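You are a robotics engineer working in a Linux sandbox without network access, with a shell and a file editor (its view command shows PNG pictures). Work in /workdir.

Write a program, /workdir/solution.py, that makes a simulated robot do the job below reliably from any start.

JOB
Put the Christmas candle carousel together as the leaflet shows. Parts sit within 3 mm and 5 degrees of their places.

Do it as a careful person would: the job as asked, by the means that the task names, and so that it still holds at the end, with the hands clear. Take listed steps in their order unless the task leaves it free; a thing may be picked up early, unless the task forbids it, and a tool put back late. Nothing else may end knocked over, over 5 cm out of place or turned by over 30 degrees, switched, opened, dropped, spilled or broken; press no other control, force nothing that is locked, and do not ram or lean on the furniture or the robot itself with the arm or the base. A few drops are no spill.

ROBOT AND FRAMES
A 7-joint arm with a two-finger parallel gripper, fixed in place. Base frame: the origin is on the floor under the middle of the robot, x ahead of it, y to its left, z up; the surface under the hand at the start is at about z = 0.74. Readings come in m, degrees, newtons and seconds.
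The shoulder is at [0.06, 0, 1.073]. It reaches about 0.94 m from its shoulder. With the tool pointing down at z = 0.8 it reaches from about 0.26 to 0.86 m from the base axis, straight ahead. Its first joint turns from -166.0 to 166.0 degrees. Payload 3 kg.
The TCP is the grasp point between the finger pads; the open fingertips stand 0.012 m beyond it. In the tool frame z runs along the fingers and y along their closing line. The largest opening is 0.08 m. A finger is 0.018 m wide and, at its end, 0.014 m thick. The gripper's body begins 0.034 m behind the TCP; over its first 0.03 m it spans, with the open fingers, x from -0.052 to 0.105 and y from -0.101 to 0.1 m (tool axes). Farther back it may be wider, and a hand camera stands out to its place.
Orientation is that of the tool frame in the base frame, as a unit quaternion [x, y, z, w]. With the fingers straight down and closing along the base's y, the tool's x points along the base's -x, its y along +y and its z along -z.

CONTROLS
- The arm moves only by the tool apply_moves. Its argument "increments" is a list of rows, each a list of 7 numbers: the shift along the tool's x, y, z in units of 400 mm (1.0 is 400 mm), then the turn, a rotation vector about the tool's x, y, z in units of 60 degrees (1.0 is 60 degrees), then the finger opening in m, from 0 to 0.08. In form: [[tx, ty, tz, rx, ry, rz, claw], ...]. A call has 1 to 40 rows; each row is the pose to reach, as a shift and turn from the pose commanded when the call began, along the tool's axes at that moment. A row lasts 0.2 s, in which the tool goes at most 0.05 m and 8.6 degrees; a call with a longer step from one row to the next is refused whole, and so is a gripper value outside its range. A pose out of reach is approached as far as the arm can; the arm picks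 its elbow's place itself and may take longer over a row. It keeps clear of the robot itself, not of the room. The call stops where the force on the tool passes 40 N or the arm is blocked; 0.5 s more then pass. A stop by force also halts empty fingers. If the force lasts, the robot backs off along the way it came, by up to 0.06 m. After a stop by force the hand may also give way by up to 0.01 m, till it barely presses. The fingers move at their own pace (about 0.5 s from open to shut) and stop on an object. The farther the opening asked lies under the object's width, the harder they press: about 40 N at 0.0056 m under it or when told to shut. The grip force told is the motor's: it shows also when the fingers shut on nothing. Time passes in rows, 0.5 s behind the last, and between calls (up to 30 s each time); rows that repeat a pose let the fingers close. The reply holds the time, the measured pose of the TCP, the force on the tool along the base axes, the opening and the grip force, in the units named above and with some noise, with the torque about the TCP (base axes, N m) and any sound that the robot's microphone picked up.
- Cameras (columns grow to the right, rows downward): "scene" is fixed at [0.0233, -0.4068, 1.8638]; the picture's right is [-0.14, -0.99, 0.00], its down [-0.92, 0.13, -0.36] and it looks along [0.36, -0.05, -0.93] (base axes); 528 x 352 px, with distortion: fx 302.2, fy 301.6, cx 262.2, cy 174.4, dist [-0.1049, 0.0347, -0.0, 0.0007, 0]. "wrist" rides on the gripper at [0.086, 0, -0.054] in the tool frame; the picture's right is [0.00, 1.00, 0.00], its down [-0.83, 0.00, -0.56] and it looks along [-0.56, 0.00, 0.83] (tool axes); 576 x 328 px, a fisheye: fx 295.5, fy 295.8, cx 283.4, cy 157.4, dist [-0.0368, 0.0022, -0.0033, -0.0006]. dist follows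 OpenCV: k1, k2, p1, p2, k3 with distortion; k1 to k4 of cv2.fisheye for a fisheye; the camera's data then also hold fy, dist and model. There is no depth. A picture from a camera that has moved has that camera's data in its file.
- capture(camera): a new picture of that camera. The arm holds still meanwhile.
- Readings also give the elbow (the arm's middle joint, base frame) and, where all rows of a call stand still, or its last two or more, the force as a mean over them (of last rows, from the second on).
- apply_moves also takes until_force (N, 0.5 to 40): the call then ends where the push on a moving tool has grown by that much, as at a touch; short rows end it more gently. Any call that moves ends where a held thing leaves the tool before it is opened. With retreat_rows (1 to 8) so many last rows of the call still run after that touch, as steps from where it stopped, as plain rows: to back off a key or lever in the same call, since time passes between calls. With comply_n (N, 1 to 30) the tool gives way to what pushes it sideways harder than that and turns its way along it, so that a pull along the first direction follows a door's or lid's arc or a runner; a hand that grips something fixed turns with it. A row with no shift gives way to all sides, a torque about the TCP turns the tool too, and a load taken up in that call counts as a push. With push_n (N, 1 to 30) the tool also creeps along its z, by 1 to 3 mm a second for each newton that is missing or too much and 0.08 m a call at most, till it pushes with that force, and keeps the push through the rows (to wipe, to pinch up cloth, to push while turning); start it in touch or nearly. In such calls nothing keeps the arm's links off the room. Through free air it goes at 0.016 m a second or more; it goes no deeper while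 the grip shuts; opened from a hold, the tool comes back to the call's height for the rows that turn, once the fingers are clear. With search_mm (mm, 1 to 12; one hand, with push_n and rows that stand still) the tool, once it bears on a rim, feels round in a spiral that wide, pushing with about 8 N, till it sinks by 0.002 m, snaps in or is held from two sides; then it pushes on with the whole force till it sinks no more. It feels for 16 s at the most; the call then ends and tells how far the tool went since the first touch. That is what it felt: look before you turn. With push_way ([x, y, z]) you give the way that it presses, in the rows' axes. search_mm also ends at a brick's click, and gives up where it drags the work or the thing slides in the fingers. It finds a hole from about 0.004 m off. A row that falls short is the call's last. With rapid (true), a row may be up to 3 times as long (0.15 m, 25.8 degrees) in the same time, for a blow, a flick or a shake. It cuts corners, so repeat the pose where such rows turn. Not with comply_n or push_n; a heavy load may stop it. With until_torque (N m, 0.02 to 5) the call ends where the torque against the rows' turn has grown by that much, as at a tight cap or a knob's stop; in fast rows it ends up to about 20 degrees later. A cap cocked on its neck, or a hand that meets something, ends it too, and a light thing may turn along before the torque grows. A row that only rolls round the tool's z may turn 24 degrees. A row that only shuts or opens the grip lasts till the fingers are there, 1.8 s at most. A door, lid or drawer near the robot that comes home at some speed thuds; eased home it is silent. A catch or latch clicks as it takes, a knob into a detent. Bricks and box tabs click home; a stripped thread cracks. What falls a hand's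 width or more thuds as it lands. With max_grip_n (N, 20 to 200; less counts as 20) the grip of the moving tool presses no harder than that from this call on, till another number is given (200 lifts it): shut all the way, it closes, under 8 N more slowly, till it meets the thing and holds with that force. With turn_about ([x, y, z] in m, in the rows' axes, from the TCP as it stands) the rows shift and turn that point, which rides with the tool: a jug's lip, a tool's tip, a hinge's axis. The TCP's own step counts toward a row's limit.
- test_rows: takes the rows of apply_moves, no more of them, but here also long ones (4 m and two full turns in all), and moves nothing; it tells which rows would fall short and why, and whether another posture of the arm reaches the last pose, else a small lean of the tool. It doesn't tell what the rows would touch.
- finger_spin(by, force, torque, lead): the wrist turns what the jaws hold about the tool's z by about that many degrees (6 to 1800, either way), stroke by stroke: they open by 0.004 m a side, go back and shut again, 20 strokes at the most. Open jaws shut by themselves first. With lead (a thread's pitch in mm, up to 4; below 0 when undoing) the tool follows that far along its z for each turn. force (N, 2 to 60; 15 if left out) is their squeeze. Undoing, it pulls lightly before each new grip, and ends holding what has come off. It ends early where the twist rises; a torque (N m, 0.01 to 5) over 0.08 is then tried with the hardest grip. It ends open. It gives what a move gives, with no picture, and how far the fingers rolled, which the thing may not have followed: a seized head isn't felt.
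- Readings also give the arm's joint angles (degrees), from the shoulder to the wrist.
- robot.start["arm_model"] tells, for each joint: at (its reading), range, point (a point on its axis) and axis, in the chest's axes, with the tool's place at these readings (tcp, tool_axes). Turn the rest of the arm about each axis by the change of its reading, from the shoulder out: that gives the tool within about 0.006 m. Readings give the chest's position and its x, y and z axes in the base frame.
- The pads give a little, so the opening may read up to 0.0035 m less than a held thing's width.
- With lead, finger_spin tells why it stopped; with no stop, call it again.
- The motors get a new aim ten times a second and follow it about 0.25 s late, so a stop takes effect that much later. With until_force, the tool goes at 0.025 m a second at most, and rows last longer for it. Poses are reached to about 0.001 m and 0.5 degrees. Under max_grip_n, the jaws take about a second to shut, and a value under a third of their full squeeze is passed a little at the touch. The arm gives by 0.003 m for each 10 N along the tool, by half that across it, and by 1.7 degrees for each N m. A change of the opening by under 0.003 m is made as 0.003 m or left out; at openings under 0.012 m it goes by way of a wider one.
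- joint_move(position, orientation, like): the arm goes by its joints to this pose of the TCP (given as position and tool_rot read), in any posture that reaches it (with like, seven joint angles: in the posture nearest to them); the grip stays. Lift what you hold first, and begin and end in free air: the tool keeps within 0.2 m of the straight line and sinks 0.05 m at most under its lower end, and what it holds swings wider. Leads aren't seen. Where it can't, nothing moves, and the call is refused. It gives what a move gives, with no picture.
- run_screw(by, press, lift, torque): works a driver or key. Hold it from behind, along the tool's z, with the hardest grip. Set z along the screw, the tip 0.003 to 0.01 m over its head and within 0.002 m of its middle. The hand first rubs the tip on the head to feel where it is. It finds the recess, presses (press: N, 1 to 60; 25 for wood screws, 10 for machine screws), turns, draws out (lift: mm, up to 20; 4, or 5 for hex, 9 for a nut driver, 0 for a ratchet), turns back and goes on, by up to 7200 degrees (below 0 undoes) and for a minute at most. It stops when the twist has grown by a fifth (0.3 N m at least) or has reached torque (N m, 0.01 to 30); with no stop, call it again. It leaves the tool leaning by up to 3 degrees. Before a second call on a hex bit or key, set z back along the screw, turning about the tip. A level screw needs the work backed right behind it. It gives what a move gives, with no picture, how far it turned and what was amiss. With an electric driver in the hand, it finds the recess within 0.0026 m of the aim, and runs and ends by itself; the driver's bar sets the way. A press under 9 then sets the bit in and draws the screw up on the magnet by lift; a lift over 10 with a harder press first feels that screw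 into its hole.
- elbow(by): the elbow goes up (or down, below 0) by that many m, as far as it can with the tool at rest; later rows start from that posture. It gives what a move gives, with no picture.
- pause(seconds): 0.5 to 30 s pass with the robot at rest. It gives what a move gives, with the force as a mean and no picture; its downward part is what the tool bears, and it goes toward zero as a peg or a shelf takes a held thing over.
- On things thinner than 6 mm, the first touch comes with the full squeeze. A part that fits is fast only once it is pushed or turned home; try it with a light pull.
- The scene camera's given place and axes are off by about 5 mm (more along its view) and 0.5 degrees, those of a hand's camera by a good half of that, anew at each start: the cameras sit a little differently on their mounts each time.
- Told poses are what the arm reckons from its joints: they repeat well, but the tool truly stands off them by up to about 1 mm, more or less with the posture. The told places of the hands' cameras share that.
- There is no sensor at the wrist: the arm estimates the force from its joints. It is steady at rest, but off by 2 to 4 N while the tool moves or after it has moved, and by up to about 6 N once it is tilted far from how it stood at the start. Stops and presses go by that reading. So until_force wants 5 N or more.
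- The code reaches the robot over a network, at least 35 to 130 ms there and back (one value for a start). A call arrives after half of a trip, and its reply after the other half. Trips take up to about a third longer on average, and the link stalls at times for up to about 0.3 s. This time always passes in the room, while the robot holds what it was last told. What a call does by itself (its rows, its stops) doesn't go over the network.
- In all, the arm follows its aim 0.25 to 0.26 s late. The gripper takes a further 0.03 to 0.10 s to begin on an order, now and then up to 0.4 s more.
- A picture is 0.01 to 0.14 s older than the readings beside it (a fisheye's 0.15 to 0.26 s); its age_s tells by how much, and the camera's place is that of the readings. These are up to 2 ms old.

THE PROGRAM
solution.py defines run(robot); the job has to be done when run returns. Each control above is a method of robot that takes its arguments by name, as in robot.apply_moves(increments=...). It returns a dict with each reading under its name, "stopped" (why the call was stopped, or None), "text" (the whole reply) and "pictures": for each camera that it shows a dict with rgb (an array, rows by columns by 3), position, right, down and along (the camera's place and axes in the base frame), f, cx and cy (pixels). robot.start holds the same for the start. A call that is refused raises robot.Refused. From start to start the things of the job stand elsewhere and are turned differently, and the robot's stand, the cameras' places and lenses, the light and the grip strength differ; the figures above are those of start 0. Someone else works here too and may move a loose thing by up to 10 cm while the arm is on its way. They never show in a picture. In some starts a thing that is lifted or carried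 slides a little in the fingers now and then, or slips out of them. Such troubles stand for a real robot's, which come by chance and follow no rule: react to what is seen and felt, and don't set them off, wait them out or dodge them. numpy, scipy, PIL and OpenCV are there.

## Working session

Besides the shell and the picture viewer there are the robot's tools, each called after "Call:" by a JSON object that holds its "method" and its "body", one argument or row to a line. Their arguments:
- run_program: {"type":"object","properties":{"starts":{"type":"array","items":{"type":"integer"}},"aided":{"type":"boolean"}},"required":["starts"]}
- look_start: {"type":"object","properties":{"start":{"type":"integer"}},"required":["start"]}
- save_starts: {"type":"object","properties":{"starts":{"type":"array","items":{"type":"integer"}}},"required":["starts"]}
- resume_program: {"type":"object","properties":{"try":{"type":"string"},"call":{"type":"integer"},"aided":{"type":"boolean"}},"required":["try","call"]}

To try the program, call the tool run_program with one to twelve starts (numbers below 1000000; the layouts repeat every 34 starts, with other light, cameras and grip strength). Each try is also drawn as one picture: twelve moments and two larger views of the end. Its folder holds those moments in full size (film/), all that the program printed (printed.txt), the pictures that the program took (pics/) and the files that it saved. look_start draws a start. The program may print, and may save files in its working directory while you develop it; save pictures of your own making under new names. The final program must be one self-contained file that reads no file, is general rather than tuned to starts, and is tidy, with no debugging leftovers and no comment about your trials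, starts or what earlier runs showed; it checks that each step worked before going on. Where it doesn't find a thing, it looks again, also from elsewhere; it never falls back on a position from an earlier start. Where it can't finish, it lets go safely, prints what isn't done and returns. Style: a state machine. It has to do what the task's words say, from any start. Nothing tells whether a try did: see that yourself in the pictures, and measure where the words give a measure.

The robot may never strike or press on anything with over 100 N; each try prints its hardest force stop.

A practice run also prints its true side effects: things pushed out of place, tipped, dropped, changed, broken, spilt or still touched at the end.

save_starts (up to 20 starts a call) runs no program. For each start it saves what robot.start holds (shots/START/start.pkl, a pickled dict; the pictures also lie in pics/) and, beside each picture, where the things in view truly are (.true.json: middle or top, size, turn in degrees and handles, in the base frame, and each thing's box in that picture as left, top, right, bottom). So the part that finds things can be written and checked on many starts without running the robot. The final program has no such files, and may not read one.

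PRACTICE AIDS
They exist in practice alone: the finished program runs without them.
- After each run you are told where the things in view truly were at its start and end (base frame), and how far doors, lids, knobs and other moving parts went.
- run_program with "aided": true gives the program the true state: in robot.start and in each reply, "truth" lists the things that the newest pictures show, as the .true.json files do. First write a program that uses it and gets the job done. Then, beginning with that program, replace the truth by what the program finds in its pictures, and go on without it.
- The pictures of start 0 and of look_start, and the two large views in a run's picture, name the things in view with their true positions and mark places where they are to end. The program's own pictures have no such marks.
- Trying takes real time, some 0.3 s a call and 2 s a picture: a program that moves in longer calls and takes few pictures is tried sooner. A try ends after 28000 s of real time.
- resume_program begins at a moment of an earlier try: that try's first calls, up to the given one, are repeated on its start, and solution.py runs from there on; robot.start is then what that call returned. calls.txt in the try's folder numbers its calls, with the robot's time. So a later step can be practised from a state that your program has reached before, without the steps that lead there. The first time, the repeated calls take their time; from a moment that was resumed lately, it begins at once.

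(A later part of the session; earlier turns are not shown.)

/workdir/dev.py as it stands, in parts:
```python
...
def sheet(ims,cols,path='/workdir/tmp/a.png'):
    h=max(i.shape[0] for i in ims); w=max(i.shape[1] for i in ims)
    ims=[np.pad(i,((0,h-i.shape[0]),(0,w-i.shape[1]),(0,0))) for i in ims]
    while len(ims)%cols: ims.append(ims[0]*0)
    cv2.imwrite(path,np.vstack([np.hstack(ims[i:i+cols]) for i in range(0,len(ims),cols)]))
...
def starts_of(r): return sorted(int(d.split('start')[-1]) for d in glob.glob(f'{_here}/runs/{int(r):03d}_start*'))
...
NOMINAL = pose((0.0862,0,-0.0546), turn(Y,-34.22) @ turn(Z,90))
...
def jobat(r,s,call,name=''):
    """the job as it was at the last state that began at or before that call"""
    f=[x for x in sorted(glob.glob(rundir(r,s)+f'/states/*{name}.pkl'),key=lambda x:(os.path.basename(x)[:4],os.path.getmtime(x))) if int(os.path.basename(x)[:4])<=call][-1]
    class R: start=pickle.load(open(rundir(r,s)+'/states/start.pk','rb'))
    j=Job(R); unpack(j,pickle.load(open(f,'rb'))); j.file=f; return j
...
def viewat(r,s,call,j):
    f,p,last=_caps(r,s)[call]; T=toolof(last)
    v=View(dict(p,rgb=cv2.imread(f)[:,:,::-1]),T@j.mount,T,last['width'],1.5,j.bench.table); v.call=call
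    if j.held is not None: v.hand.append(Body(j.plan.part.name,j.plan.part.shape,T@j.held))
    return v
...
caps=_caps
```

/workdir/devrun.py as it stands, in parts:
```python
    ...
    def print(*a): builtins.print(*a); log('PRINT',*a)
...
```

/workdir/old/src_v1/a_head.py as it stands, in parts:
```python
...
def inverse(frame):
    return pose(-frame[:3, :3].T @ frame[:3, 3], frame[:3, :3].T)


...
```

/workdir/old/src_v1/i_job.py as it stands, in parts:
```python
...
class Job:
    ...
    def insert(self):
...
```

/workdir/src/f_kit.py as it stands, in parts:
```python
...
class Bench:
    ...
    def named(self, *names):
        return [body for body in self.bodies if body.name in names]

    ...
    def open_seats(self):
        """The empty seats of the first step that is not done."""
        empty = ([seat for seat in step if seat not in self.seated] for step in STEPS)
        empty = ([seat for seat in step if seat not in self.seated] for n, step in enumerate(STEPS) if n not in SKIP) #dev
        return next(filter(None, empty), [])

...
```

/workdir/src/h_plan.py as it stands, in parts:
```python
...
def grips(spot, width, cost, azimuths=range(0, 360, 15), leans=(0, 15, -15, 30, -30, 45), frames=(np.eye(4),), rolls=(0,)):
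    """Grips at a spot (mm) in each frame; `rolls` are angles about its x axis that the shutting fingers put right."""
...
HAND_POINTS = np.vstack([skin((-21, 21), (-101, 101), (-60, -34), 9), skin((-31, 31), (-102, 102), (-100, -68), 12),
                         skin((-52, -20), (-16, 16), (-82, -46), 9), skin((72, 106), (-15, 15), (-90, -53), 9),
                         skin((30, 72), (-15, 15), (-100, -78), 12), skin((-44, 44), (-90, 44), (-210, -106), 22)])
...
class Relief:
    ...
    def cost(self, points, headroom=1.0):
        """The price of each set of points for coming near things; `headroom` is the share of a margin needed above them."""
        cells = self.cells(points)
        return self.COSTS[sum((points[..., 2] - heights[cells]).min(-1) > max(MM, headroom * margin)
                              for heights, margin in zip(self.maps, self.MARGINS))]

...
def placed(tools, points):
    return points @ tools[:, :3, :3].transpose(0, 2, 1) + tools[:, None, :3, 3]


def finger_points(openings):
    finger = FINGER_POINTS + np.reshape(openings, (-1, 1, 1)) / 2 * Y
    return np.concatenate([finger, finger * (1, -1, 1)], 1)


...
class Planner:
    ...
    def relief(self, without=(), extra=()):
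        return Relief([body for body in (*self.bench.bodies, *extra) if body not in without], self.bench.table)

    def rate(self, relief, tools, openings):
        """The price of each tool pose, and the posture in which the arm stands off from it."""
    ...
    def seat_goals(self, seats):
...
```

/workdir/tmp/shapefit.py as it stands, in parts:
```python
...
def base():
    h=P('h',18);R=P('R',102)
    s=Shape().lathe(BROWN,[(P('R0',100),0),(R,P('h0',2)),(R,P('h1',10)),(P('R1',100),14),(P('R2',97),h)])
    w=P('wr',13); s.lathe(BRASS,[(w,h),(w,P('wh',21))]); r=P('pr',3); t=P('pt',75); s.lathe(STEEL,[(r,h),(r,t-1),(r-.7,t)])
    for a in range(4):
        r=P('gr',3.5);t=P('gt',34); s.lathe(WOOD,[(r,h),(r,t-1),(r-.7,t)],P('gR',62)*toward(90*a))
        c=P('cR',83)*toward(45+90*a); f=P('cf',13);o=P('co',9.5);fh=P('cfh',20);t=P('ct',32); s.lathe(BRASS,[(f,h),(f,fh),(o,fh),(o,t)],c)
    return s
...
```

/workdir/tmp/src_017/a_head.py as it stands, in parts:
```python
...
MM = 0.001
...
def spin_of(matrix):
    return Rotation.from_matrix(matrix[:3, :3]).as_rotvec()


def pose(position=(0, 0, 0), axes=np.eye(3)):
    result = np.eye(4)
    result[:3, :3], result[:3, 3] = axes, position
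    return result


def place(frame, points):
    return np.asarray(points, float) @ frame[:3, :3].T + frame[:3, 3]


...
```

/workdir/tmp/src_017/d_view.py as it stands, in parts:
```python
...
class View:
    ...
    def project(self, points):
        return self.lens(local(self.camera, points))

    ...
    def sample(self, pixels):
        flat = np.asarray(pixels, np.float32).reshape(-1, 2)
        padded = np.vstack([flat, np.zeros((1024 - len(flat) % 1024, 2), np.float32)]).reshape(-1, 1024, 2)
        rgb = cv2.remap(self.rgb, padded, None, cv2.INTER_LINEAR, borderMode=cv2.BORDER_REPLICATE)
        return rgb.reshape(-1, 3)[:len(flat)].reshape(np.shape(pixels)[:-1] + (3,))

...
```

View /workdir/tmp/a.png

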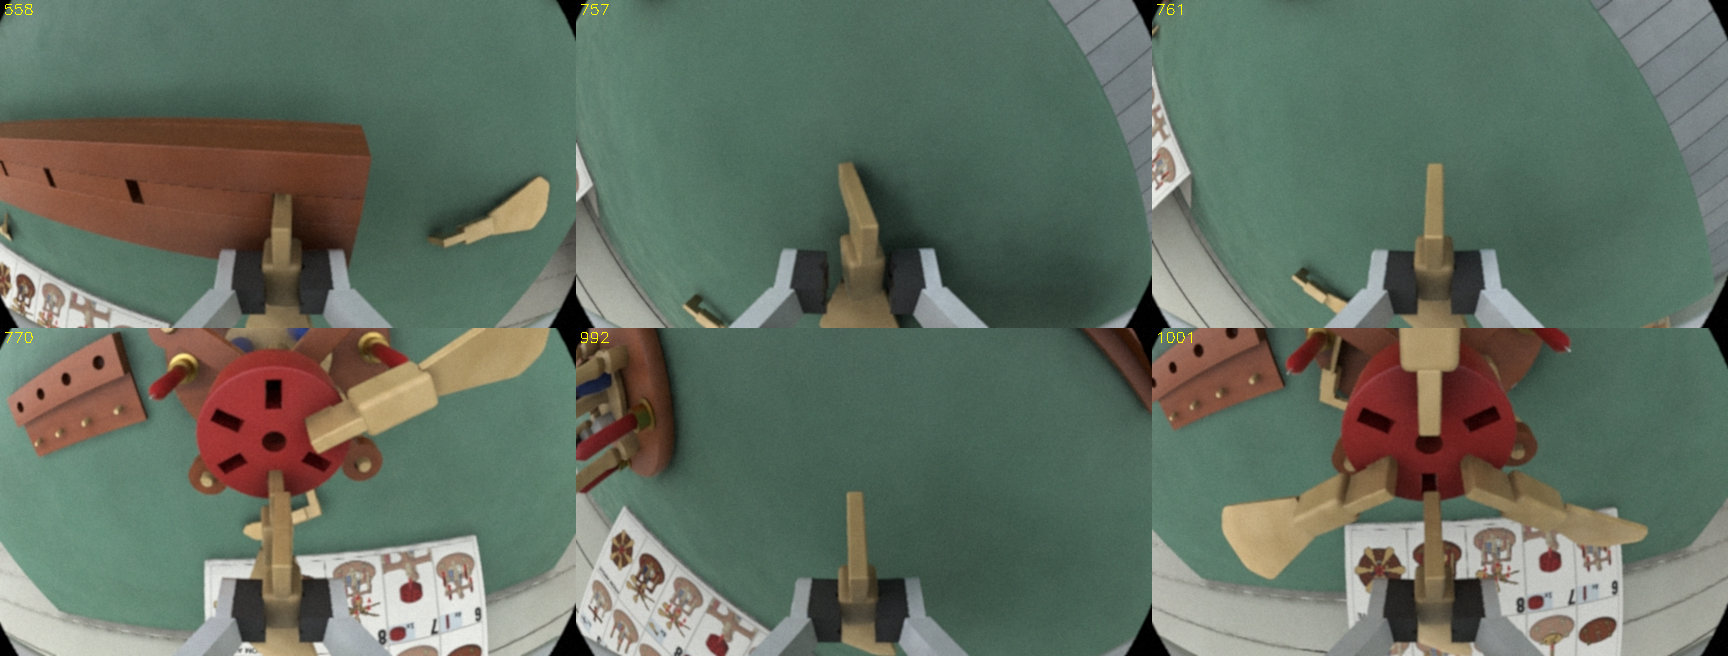

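```bash
cd /workdir && cat > tmp/y4.py <<'E'
import sys; sys.path.insert(0,'/workdir')
from dev import *
np.set_printoptions(precision=2)
ims=[]
for s in starts_of(20):
    j0=jobat(20,s,30,'choose'); j=jobat(20,s,500,'choose')
    d=lambda m:np.r_[(m[:3,3]-NOMINAL[:3,3])/MM,np.degrees(spin_of(m@inverse(NOMINAL)))]
    print(s,d(j0.mount),(j.mount-j0.mount)[:3,3]/MM)
    c=sorted(caps(20,s))[2]; v=viewat(20,s,c,j); K=9
    # rectify the plane x=+9 (the fingers' front face)
    row=[]
    for y0 in (-60,36):
        zz,yy=np.mgrid[16:-14:-1/K,y0:y0+24:1/K]
        im=np.ascontiguousarray(v.sample(v.project(place(v.tool,(9*X+yy[...,None]*Y+zz[...,None]*Z)*MM)))[:,:,::-1].astype('u1'))
        for z in (12,-8): cv2.line(im,(0,(16-z)*K),(24*K,(16-z)*K),(0,255,255),1)
        y=np.sign(y0)*v.hand[0].shape.points[:,1].max()*0+np.sign(y0)*40; cv2.line(im,(int((y-y0)*K),0),(int((y-y0)*K),30*K),(0,255,255),1)
        row.append(im)
    im=np.hstack(row); cv2.putText(im,str(s),(200,20),0,0.6,(0,0,255),2); ims.append(im)
sheet(ims,3)
E
python3 tmp/y4.py
```

```text
1 [-2.58  2.06  0.2  -0.26 -0.31  0.08] [ 0.   -0.76  1.1 ]
3 [-3.93  3.64  4.24 -0.14  0.02 -0.05] [ 0.   -0.8   1.24]
4 [-0.21  2.84 -4.27  0.26 -0.16  0.26] [ 0.   -1.27  0.19]
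5 [ 0.41  0.87 -0.1  -0.14  0.34  0.03] [ 0.   -0.53  0.47]
8 [-2.56 -1.47  1.61 -0.1  -0.18 -0.18] [ 0.   -0.29  1.03]
9 [ 0.47  0.95  2.43  0.18 -0.07  0.05] [ 0.   -0.66  1.23]
17 [ 3.42  0.76 -3.69  0.3   0.04  0.01] [ 0.   -0.34  0.58]
18 [-3.7   2.61  4.53 -0.18 -0.12 -0.29] [ 0.   -1.05  0.2 ]
19 [-0.14  1.26 -0.93 -0.19 -0.34  0.1 ] [ 0.   -0.36  0.22]
21 [-1.86  0.65  5.02 -0.18  0.02  0.06] [ 0.   -0.71  0.61]
25 [ 0.88  0.64  2.24 -0.07  0.39 -0.12] [ 0.   -1.05  0.54]
33 [ 3.72  1.4  -3.17 -0.18 -0.18  0.21] [ 0.   -0.16  1.17]
```

View /workdir/tmp/a.png

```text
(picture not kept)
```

```bash
cd /workdir && cat tmp/t7.py | head -50; python3 - <<'E'
from dev import *
j=jobat(20,1,395,'choose'); P=j.planner; b=j.bench; seats=b.open_seats(); base=b.named('base')[0]
print(base.position, np.linalg.norm((base.position-P.kinematics.shoulder)[:2]))
goals=P.seat_goals(seats); rel=P.relief()
for lean in (0,8,15,22,30,45):
  for sg in (1,-1):
    G=grips((0,0,55),13.6,0,leans=(sg*lean,)); tools=np.array([goals[0].pose@g.after for g in G])
    c,jo=P.rate(rel,tools,np.full(len(G),0.0236)); free=rel.cost(placed(tools,finger_points(np.full(len(G),0.0236))),0)+rel.cost(placed(tools,HAND_POINTS),0.5)
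    i=c.argmin(); print(sg*lean,np.isfinite(free).sum(),free.min(),c.min().round(2),jo[i].round())
E
ls tmp/w_*.txt | wc -l
```

```text
import sys; sys.path.insert(0,'/workdir')
from dev import *
def world(s):
    if os.path.exists(f'tmp/w_{s}.txt'): r,st=open(f'tmp/w_{s}.txt').read().split(); return jobat(r,st,min(int(os.path.basename(f)[:4]) for f in glob.glob(rundir(r,st)+'/states/*choose.pkl')),'choose')
    class R: start=shot(s)
    j=Job(R); j.bench.bodies=[Body(n,SHAPES[n],p) for n,p in pickle.load(open(f'tmp/world11_{s}.pkl','rb'))]; j.bench.table=table_top(runviews(11,s)[1:9]); return j
def play(j,s):
    b=j.bench; tables=0
    def flat(v): f=pose(axes=turn(Z,heading(v.pose[:3,0])))@resting(v.shape,*(RESTS[v.name][0] if v.name=='vane' else (0,0,0))); v.pose=shifted(f,(v.centre-place(f,v.shape.centre))*(1,1,0))
    try:
      while True:
        nxt=j.choose()
        if nxt==j.spin:
            d=j.planner.spin_for(b.open_seats()); print('spin',d); tt=b.named('turntable')[0]; b.move(tt,turning(tt.position,d)); continue
        if nxt==j.pull: d=j.planner.base_shift(); print('pull',d); b.move(b.named('base')[0],pose(d)); continue
        if nxt!=j.pick: print('END',s,len(b.seated)); break
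        p=j.plan; pick=stand_off(p.part.pose@p.grip.before); b.bodies.remove(p.part); j.held=inverse(p.grip.after)
        st=j.planner.route((pick,p.pick_joints),(j.target(0.06),p.goal_joints),place(j.held,p.part.shape.points),TABLE+.12)
        p.part.pose=j.target()@j.held; b.bodies.append(p.part); j.held=None
        if p.seat: b.seated[p.seat]=p.part; tables=0
        else: flat(p.part); tables+=1
        if tables>3: raise Trouble('loop')
    except Trouble as e: print('END',s,'FAIL',e)
if __name__=='__main__':
    for s in map(int,sys.argv[1:]): play(world(s),s)
[0.3513 0.2807 0.7399] 0.4046150655923025
0 1 1.25 inf [0. 0. 0. 0. 0. 0. 0.]
0 1 1.25 inf [0. 0. 0. 0. 0. 0. 0.]
8 1 0.5 17.99 [ -7. -27.  68. 170.  63.  25. -42.]
-8 0 inf inf [0. 0. 0. 0. 0. 0. 0.]
15 3 0.5 inf [0. 0. 0. 0. 0. 0. 0.]
-15 0 inf inf [0. 0. 0. 0. 0. 0. 0.]
22 3 0.5 7.47 [  68.   -9.   -9.  167.  105.   -1. -106.]
-22 2 3.25 8.96 [  17.   -9.   12.  166. -107.   -2.  -73.]
30 3 0.5 16.86 [  30.  -11.   24.  166.  131.    9. -134.]
-30 3 0.5 19.24 [  57.  -11.  -24.  165. -133.    8.  -45.]
45 5 0.25 26.6 [  75.  -16.  -37.  170.  128.   21. -163.]
-45 5 0.25 26.51 [  14.  -16.   36.  170. -129.   21.  -16.]
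16
```

```bash
cd /workdir && wc -l src/*.py && cat src/h_plan.py
```

```text
    97 src/a_head.py
   152 src/b_shape.py
   101 src/c_parts.py
   133 src/d_view.py
   175 src/e_fit.py
   204 src/f_find.py
   185 src/f_kit.py
   157 src/g_arm.py
   329 src/h_plan.py
   395 src/i_job.py
  1928 total
# ---------------------------------------------------------------- planning

# The tool's pose in the part's frame before and after the fingers shut, the part's width there, and a price.
Grip = namedtuple("Grip", "before after width cost")
# A part's pose in a seat or, with no seat, on the table.
Goal = namedtuple("Goal", "seat pose cost")
Plan = namedtuple("Plan", "cost part grip pick_joints seat goal goal_joints")
PLAY, STANDOFF = 10 * MM, 60 * MM


def grips(spot, width, cost, azimuths=range(0, 360, 15), leans=(0, 15, -15, 30, -30, 45), frames=(np.eye(4),), rolls=(0,)):
    """Grips at a spot (mm) in each frame; `rolls` are angles about its x axis that the shutting fingers put right."""
    result = []
    for frame, azimuth, lean, roll in itertools.product(frames, azimuths, leans, rolls):
        tool = pose(turn(Z, azimuth) @ spot * MM, hand_axes(azimuth, lean))
        result.append(Grip(frame @ pose(axes=turn(X, roll)) @ tool, frame @ tool, width * MM, cost + (lean / 35) ** 2 + (roll / 16) ** 2))
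    return result


def lying_grips(rise, height, width):
    """Grips for a round part that lies with its x axis downward, `rise` mm above its middle line."""
    return grips((-rise, 0, height), width, 1, (0,), (35, 45, 55, 70, 90)) + grips((rise, 0, height), width, 1, (180,), (-55, -65, -90, -110))


BLOCK, TAB = pose((22 * MM, 0, 6.8 * MM)), pose((0, 0, -16 * MM), turn(X, 180))
ROOT, WAIST = BLADE @ pose((15.6 * MM, 0, -2.1 * MM), turn(Y, -6)), BLADE @ pose((63 * MM, 0, 0), turn(X, 13))
GRIPS = {
    "turntable": grips((0, 0, 122), 16, 0),
    "singer": grips((0, 0, 46), 16, 0, leans=(0, 20, 35, 40, 45)),
    "snowman": grips((0, 0, 41), 17.6, 0, leans=(0, 20, 35, 40, 45)),
    "post": grips((0, 0, 97), 17.6, 0),
    "cross": grips((0, 0, 14), 13, 0, (0,), (0,), ring(38, 4)) + grips((0, 0, 16), 13, 1.5, (0, 180), (0, 15, -15), ring(38, 4)),
    "candle": grips((0, 0, 55), 13.6, 0),
    "hub": grips((0, 0, 17), 53.8, 0),
    "vane": [grip for height in (7, 9) for grip in grips((0, 0, height), 11.6, (height - 7) / 4, (0,), (0, 10, -10), (BLOCK,),
                                                         (0, 7, -7, 14, -14, 19, 25, 30))],
}

# All grips, with those that serve only to lay a part down elsewhere.
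ALL_GRIPS = GRIPS | {
    "turntable": GRIPS["turntable"] + grips((0, 0, 75), 16, 1, (0, 15, -15), (50, 56, 62, 106)),
    "singer": GRIPS["singer"] + grips((0, 0, 46), 16, 1, leans=(-15, -30)) + lying_grips(9, 46, 16),
    "snowman": GRIPS["snowman"] + grips((0, 0, 41), 17.6, 1, leans=(-15, -30)) + lying_grips(7.5, 41, 17.6),
    "post": GRIPS["post"] + lying_grips(7.5, 97, 17.6),
    "candle": GRIPS["candle"] + lying_grips(9.5, 58, 13.6),
    "hub": GRIPS["hub"] + grips((0, 0, 22), 53.8, 1, leans=(35, -55))
    + grips((0, 0, -1), 53.8, 1, (0, 180), (35, -55), (pose(axes=turn(X, 180)),)),
    "vane": GRIPS["vane"] + grips((0, 0, 8), 11.6, 0.5, (0, 180), (0, 10, -10, 22, -22, 34, -34), (BLOCK,), (0, 10, -10, 20, 30))
    + grips((0, 0, 7), 13.2, 0.5, (0, 180), (0, 15, -15), [BLOCK @ pose(axes=turn(X, roll)) for roll in (90, -90)], (0, 14, -14))
    + grips((0, 0, 14.4), 39.9, 1, (90, 270), (0,), (ROOT,)) + grips((0, 0, 16.9), 39.9, 2, (90, 270), (20, -20, 38, -38), (ROOT,))
    + grips((0, 0, 0), 9.6, 0.5, (90, 270), (0, 20, -20, 40, 55, 62, 68), (TAB,))
    + grips((0, 0, 10.7), 9.6, 1.5, (0, 180), (0,), [pose((0, 0, -13 * MM), turn(X, roll) @ turn(Z, 90)) for roll in (90, -90)], (11, -11)),
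}

# Fingers that only flank a vane's blade where it narrows, and so can draw it along the table.
LOOSE_GRIPS = [grip for height in (5, 6, 7, 8, 9)
               for grip in grips((0, 0, height), 30.5, height / 2, (0, 180), (0, 18, -18, 30, -30, 40, -40, 50), (WAIST,))]

# The rests in which a part may be let go on the table, with prices.
RELEASES = {"cross": {(0, 0, 0): 0}} | {name: {(0, 0, 0): 0, falls[0]: 20} for name, falls in FALLS.items()} | {
    "vane": {(-25, 12, 1): 0, (-18, 12, 1): 0.3, (-50, 12, 1): 1, (-8, 10, 1): 1.5, (20, 12, 1): 2, (38, 14, 1): 3,
             (-70, 17, 1): 2, (-82, 19, 1): 3.5, (-90, 12, 1): 6, (172, 0, 1): 20},
}


def skin(xs, ys, zs, spacing):
    """Points on the faces of a box; sizes in mm."""
    grid = np.stack(np.meshgrid(*(np.linspace(a, b, 2 + int(abs(b - a) / spacing)) for a, b in (xs, ys, zs))), -1)
    outer = np.ones(grid.shape[:3], bool)
    outer[1:-1, 1:-1, 1:-1] = False
    return grid[outer] * MM


FINGER_POINTS = np.vstack([skin((-9, 9), (0, 14), (-10, 12), 6), skin((-10, 10), (6, 20), (-20, -14), 7), skin((-10, 10), (10, 27), (-34, -25), 7)])
HAND_POINTS = np.vstack([skin((-21, 21), (-101, 101), (-60, -34), 9), skin((-31, 31), (-102, 102), (-100, -68), 12),
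                         skin((-52, -20), (-16, 16), (-82, -46), 9), skin((72, 106), (-15, 15), (-90, -53), 9),
                         skin((30, 72), (-15, 15), (-100, -78), 12), skin((-44, 44), (-90, 44), (-210, -106), 22)])
BALL_POINTS = unit(skin((-1, 1), (-1, 1), (-1, 1), 1.5))
SIGHT = np.linspace(0.2, 0.9, 12)[:, None]


class Relief:
    """The heights of all that stands on the table, grown sideways by each of several margins."""

    CELL, MARGINS, COSTS = 2 * MM, np.array([2, 4, 8, 20]) * MM, np.array([np.inf, 3.0, 1.0, 0.25, 0.0])

    def __init__(self, bodies, table):
        self.corner = table.min(0) - 0.05
        heights = np.full(((table.max(0) + 0.05 - self.corner) / self.CELL).astype(int), TABLE, np.float32)
        self.maps = [heights]
        for body in bodies:
            points = place(body.pose, body.shape.points)
            low, high = np.transpose(self.cells(np.array([points.min(0), points.max(0)])))
            cells, eye = pixel_grid(low, high + 1, 1), body.centre + 100 * Z
            rays = unit(np.insert(self.corner + cells * self.CELL, 2, TABLE, 1) - eye)
            heights[tuple(cells.T)] = np.maximum(heights[tuple(cells.T)], eye[2] + rays[:, 2] * cast([body], eye, rays)[0])
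        self.maps = [cv2.dilate(heights, cv2.getStructuringElement(cv2.MORPH_ELLIPSE, (2 * round(margin / self.CELL) + 1,) * 2))
                     for margin in self.MARGINS]

    def cells(self, points):
        cells = np.clip((points[..., :2] - self.corner) / self.CELL + 0.5, 0, np.array(self.maps[0].shape) - 1).astype(int)
        return cells[..., 0], cells[..., 1]

    def cost(self, points, headroom=1.0):
        """The price of each set of points for coming near things; `headroom` is the share of a margin needed above them."""
        cells = self.cells(points)
        return self.COSTS[sum((points[..., 2] - heights[cells]).min(-1) > max(MM, headroom * margin)
                              for heights, margin in zip(self.maps, self.MARGINS))]

    def arm_cost(self, kinematics, joints):
        _, points, axes = kinematics.forward(joints)
        elbow, wrist, last = points[:, 3], points[:, 5], points[:, 6] - 0.1 * axes[:, 6]
        centres = [last, wrist + 0.065 * axes[:, 5], wrist - 0.065 * axes[:, 5]] + [wrist + share * (elbow - wrist) for share in (0, 0.2, 0.4, 0.7)]
        return self.cost((np.stack(centres, 1)[:, :, None] + 0.07 * BALL_POINTS).reshape(len(joints), -1, 3))


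def placed(tools, points):
    return points @ tools[:, :3, :3].transpose(0, 2, 1) + tools[:, None, :3, 3]


def finger_points(openings):
    finger = FINGER_POINTS + np.reshape(openings, (-1, 1, 1)) / 2 * Y
    return np.concatenate([finger, finger * (1, -1, 1)], 1)


def clearance(body, point):
    """How far a body is from a point, seen from above."""
    return np.linalg.norm((place(body.pose, body.shape.points) - point)[:, :2], axis=1).min()


def stand_off(tool):
    """The pose from which the open fingers slide down along their pads to this one."""
    return shifted(tool, STANDOFF * unit(Z - tool[2, 1] * tool[:3, 1]))


class Planner:
    """Chooses parts, grips, seats and ways so that the arm is at ease and keeps clear of things."""

    SPIN_COST, DETOUR_COST, ELBOW_ROOM, BASE_REACH = 1.0, 5.0, 0.25, 0.712

    def __init__(self, kinematics, bench):
        self.kinematics, self.bench = kinematics, bench
        self.mishaps = []

    def relief(self, without=(), extra=()):
        return Relief([body for body in (*self.bench.bodies, *extra) if body not in without], self.bench.table)

    def rate(self, relief, tools, openings):
        """The price of each tool pose, and the posture in which the arm stands off from it."""
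        _, first, back = np.unique(np.round(tools.reshape(-1, 16) + 0.1234567, 4), axis=0, return_index=True, return_inverse=True)
        tools, openings = tools[first], openings[first]
        costs, joints = np.full(len(tools), np.inf), np.zeros((len(tools), 7))
        for part in np.array_split(np.flatnonzero(tools[:, 2, 2] < -0.3), 1 + len(tools) // 300):
            costs[part] = (relief.cost(placed(tools[part], finger_points(openings[part])), 0)
                           + relief.cost(placed(tools[part], HAND_POINTS), 0.5))
        free = np.flatnonzero(np.isfinite(costs))
        if len(free):
            low, low_strain = self.kinematics.postures(tools[free])
            above = np.array([stand_off(tool) for tool in tools[free]])
            joints[free], strain = self.kinematics.solve(above, low, 16)
            strain = np.maximum(strain, low_strain)
            costs[free] += strain + np.maximum(0, strain - 3) ** 2 + relief.arm_cost(self.kinematics, low)
            costs[free[np.isinf(relief.cost(placed(above, HAND_POINTS), 0.5))]] = np.inf
        return (costs + self.wariness(tools))[back], joints[back]

    def wariness(self, tools):
        """A price on poses like those at which things have gone wrong again and again."""
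        repeats = sum(np.exp(-np.sum(((tools - mishap) / (0.5, 0.5, 0.5, 0.15)) ** 2, (1, 2))) for mishap in self.mishaps)
        return 2 * np.maximum(0, repeats - 0.7)

    def rate_picks(self, part, choices, without=(), extra=()):
        """Like rate, for grips on a part that lies on the table; the camera should see the part on the way."""
        before, _, widths, prices = map(np.array, zip(*choices))
        relief, tools = self.relief([part, *without], extra), settled(part) @ before
        costs, joints = self.rate(relief, tools, widths + PLAY)
        sight = placed(tools, SIGHT * (0.086, 0, -0.054)) + SIGHT * STANDOFF * Z
        return costs + prices + 3 * (relief.cost(sight) > 1), joints

    def best(self, parts, goals, choices):
        """The cheapest plan to bring one of some like parts to one of the goals."""
        _, after, widths, _ = map(np.array, zip(*choices))
        tools = np.concatenate([goal.pose @ after for goal in goals])
        goal_costs, goal_joints = self.rate(self.relief(parts[:1] * (len(parts) == 1)), tools, np.tile(widths + PLAY, len(goals)))
        plans = []
        for part in parts:
            pick_costs, pick_joints = self.rate_picks(part, choices) if part in self.bench.bodies else (0.0, [None])
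            costs = goal_costs.reshape(len(goals), -1) + [[goal.cost] for goal in goals] + pick_costs
            goal, grip = np.unravel_index(costs.argmin(), costs.shape)
            plans.append(Plan(costs.min(), part, choices[grip], pick_joints[grip], *goals[goal][:2], goal_joints[costs.argmin()]))
        return cheapest(plans)

    def turn_costs(self, name, frame, seats):
        """For each seat of the turntable or hub, and each 15 degrees of its turn: how much dearer it is to fill than at best."""
        relief = self.relief(self.bench.stack(self.bench.named(name)[0]), [Body(name, SHAPES[name], frame)])
        first = ROTOR[name][0]
        _, after, widths, prices = map(np.array, zip(*GRIPS[first.names[-1]]))
        tools = np.concatenate([frame @ turned @ first.frame @ after for turned in ring(0, 24)])
        costs = np.minimum(20, (self.rate(relief, tools, np.tile(widths + PLAY, 24))[0].reshape(24, -1) + prices).min(1))
        return np.array([np.roll(costs, -round(heading(seat.frame[:3, 0]) / 15)) for seat in seats]) - costs.min()

    def spin_for(self, seats):
        """By how many degrees to turn the turntable so that a figure's seat is easy to reach."""
        costs = self.turn_costs("turntable", self.bench.carrier(seats[0]).pose, seats)
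        turns = wrap(15.0 * np.arange(24))
        best = np.argmin(np.minimum(costs, self.SPIN_COST).sum(0) + np.abs(turns) / 2000)
        return turns[best] if costs[:, 0].min() > self.SPIN_COST else 0.0

    def base_shift(self):
        """The roomiest shift that brings the base's farthest candle within reach; zero if there is no need."""
        base = self.bench.named("base")[0]
        inward = (self.kinematics.shoulder - base.position) * (1, 1, 0)
        excess = np.linalg.norm(inward) - self.BASE_REACH
        if excess < 0 or all(seat in self.bench.seated for seat in CUPS):
            return np.zeros(3)
        fixed = self.bench.named("leaflet", "vane rack", "post rack")
        shifts = [(excess + 0.012) * (unit(inward) + side * np.cross(Z, unit(inward))) for side in (0, 0.25, -0.25, 0.5, -0.5)]
        return max(shifts, key=lambda shift: min([0.125] + [clearance(body, base.position + shift) for body in fixed]))

    def seat_goals(self, seats):
        name, carrier = seats[0].names[0], self.bench.carrier(seats[0])
        turns = ring(0, 360 // seats[0].period)
        costs = np.zeros(len(turns))
        if name in ROTOR:
            later = self.turn_costs(name, carrier.pose @ seats[0].frame, ROTOR[name])
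            costs = np.minimum(later, self.SPIN_COST if name == "turntable" else np.inf).sum(0)
        return [Goal(seat, carrier.pose @ seat.frame @ turned, cost) for seat in seats for turned, cost in zip(turns, costs - costs.min())]

    def table_goals(self, part):
        """Poses for a part at the roomiest spot in easy reach."""
        table = self.bench.table
        spots = np.insert(pixel_grid(table.min(0), table.max(0), 0.02), 2, TABLE, 1)
        spots = spots[np.linalg.norm(spots - self.bench.named("base")[0].position - self.base_shift(), axis=1) > self.ELBOW_ROOM + 0.02]
        others = np.vstack([place(body.pose, body.shape.points[::9]) for body in self.bench.bodies if body is not part])
        room = np.minimum(KDTree(others[:, :2]).query(spots[:, :2])[0], inset(table, spots))
        reach = np.linalg.norm((spots - self.kinematics.shoulder)[:, :2], axis=1)
        way = np.linalg.norm(spots - part.centre, axis=1)
        spot = spots[np.argmax(np.minimum(room, 0.13) - 1.5 * (reach - 0.5) ** 2 - 0.03 * way)]
        frames = [(turned @ resting(part.shape, *rest), cost)
                  for turned in ring(0, 12) for rest, cost in RELEASES.get(part.name, {(0, 0, 0): 0.0}).items()]
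        return [Goal(None, shifted(frame, (spot - place(frame, part.shape.centre)) * (1, 1, 0)), cost) for frame, cost in frames]

    def pick_costs(self, part, without=(), extra=()):
        return self.rate_picks(part, ALL_GRIPS[part.name], without, extra)[0]

    def lay_aside(self, part):
        handy = [ALL_GRIPS[part.name][number] for number in np.argsort(self.pick_costs(part))[:20]]
        return self.best([part], self.table_goals(part), handy)

    def remedies(self, part):
        """Plans for a part that is hard to grip: to draw it nearer, or to lay aside what keeps the hand from it."""
        hindering = sorted(self.bench.loose(*GRIPS), key=lambda other: np.linalg.norm(other.centre - part.centre))[1:9]
        least = self.pick_costs(part, hindering).min()
        if part.name == "vane" and least > self.DETOUR_COST:
            yield self.best([part], [Goal(None, shifted(settled(part), 0.07 * unit(part.pose[:3, 0] * (1, 1, 0))), 0.0)], LOOSE_GRIPS)
        for other in hindering[::-1]:
            rest = [body for body in hindering if body is not other]
            if self.pick_costs(part, rest).min() <= least + 3.5:
                hindering = rest
        yield from map(self.lay_aside, hindering)

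    def detour(self, part):
        """The first step toward a handier place for a part."""
        plan = self.lay_aside(part)
        if plan.cost > self.DETOUR_COST:
            plan = cheapest([plan] + [other._replace(cost=other.cost + self.DETOUR_COST) for other in self.remedies(part)])
        return plan._replace(cost=plan.cost + self.DETOUR_COST)

    def fill(self, seats, names):
        """The plan for the next of these seats; a part that cannot go straight there makes a detour."""
        goals = self.seat_goals(seats)
        plan = cheapest(self.best(self.bench.loose(name), goals, GRIPS[name]) for name in names)
        return plan if plan.cost < self.DETOUR_COST else cheapest([plan, *map(self.detour, self.bench.loose(*names))])

    def crowded(self, part):
        """Whether a part lies in the base's way, or will be too near the carousel to be gripped when its turn comes."""
        shift = self.base_shift()
        carousel = Body("carousel", carousel_shape(part.name), shifted(self.bench.named("base")[0].pose, shift))
        if np.linalg.norm(part.centre - carousel.position) > self.ELBOW_ROOM:
            return False
        return (shift.any() and clearance(part, carousel.position) < 0.115
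                or self.pick_costs(part, extra=[carousel]).min() > self.pick_costs(part).min() + 3)

    def ladder(self, relief, points, tool, joints):
        """Poses with postures that lead up from a tool pose: straight up or, where that strains the arm, toward its middle reach."""
        shoulder, rungs = self.kinematics.shoulder, [(tool, joints)]
        easings = np.array(list(itertools.product((0, 0.015, 0.035), (0, 0.25))))
        while tool[2, 3] < TABLE + 0.42:
            outward = (tool[:3, 3] - 0.2 * tool[:3, 2] - shoulder) * (1, 1, 0)
            aside, upright = unit(0.48 * unit(outward) - outward), spin_of(swing(tool[:3, 2], -Z))
            tools = np.array([pose(tool[:3, 3] + 0.04 * Z + shift * aside, spin(share * upright) @ tool[:3, :3]) for shift, share in easings])
            postures, strain = self.kinematics.solve(tools, [joints] * len(tools), 12)
            costs = strain + easings @ (30, 2)
            costs[1:] += 4 * relief.cost(placed(tools[1:], points) - 0.02 * Z)
            costs[np.abs(postures - joints).max(1) > 30] = np.inf
            if np.isinf(costs.min()):
                break
            tool, joints = tools[costs.argmin()], postures[costs.argmin()]
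            rungs.append((tool, joints))
        return rungs

    def route(self, start, end, load, floor):
        """Poses that lead up from the start, poses with postures between which the joints swing clear, and poses down to the end."""
        relief, points = self.relief(), np.vstack([HAND_POINTS, finger_points(0.08)[0], finger_points(0.02)[0], load])
        ladders = [self.ladder(relief, points, *start), self.ladder(relief, points, *end)]
        best, least = None, np.inf
        for detour, height in itertools.product((False, True), np.arange(floor, TABLE + 0.46, 0.04)):
            up, down = (rungs[:1 + sum(tool[2, 3] < height for tool, _ in rungs)] for rungs in ladders)
            stops = [up[-1], down[-1]]
            if detour:
                high = [(np.clip(heading(tool[:3, 3] - self.kinematics.shoulder) - joints[2], -155, 155), 0, joints[2], 105, 0, 75, joints[6])
                        for tool, joints in stops]
                stops[1:1] = zip(self.kinematics.forward(high)[0], np.array(high))
            path = np.vstack([np.linspace(first[1], second[1], 40) for first, second in zip(stops, stops[1:])])
            nearness = relief.cost(placed(self.kinematics.forward(path)[0], points), 2).max()
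            cost = 4 * nearness + 0.3 * relief.arm_cost(self.kinematics, path).max() + 0.5 * detour + height - floor
            if cost < least:
                best, least = ([tool for tool, _ in up], stops, [tool for tool, _ in down[::-1]]), cost
            if cost < 0.5:
                break
        if least > 5:
            raise Trouble("the arm finds no clear way")
        log("route", least, len(best[1])) if least > 0.5 else 0
        return best


def cheapest(plans):
    return min(plans, key=lambda plan: plan.cost)
```

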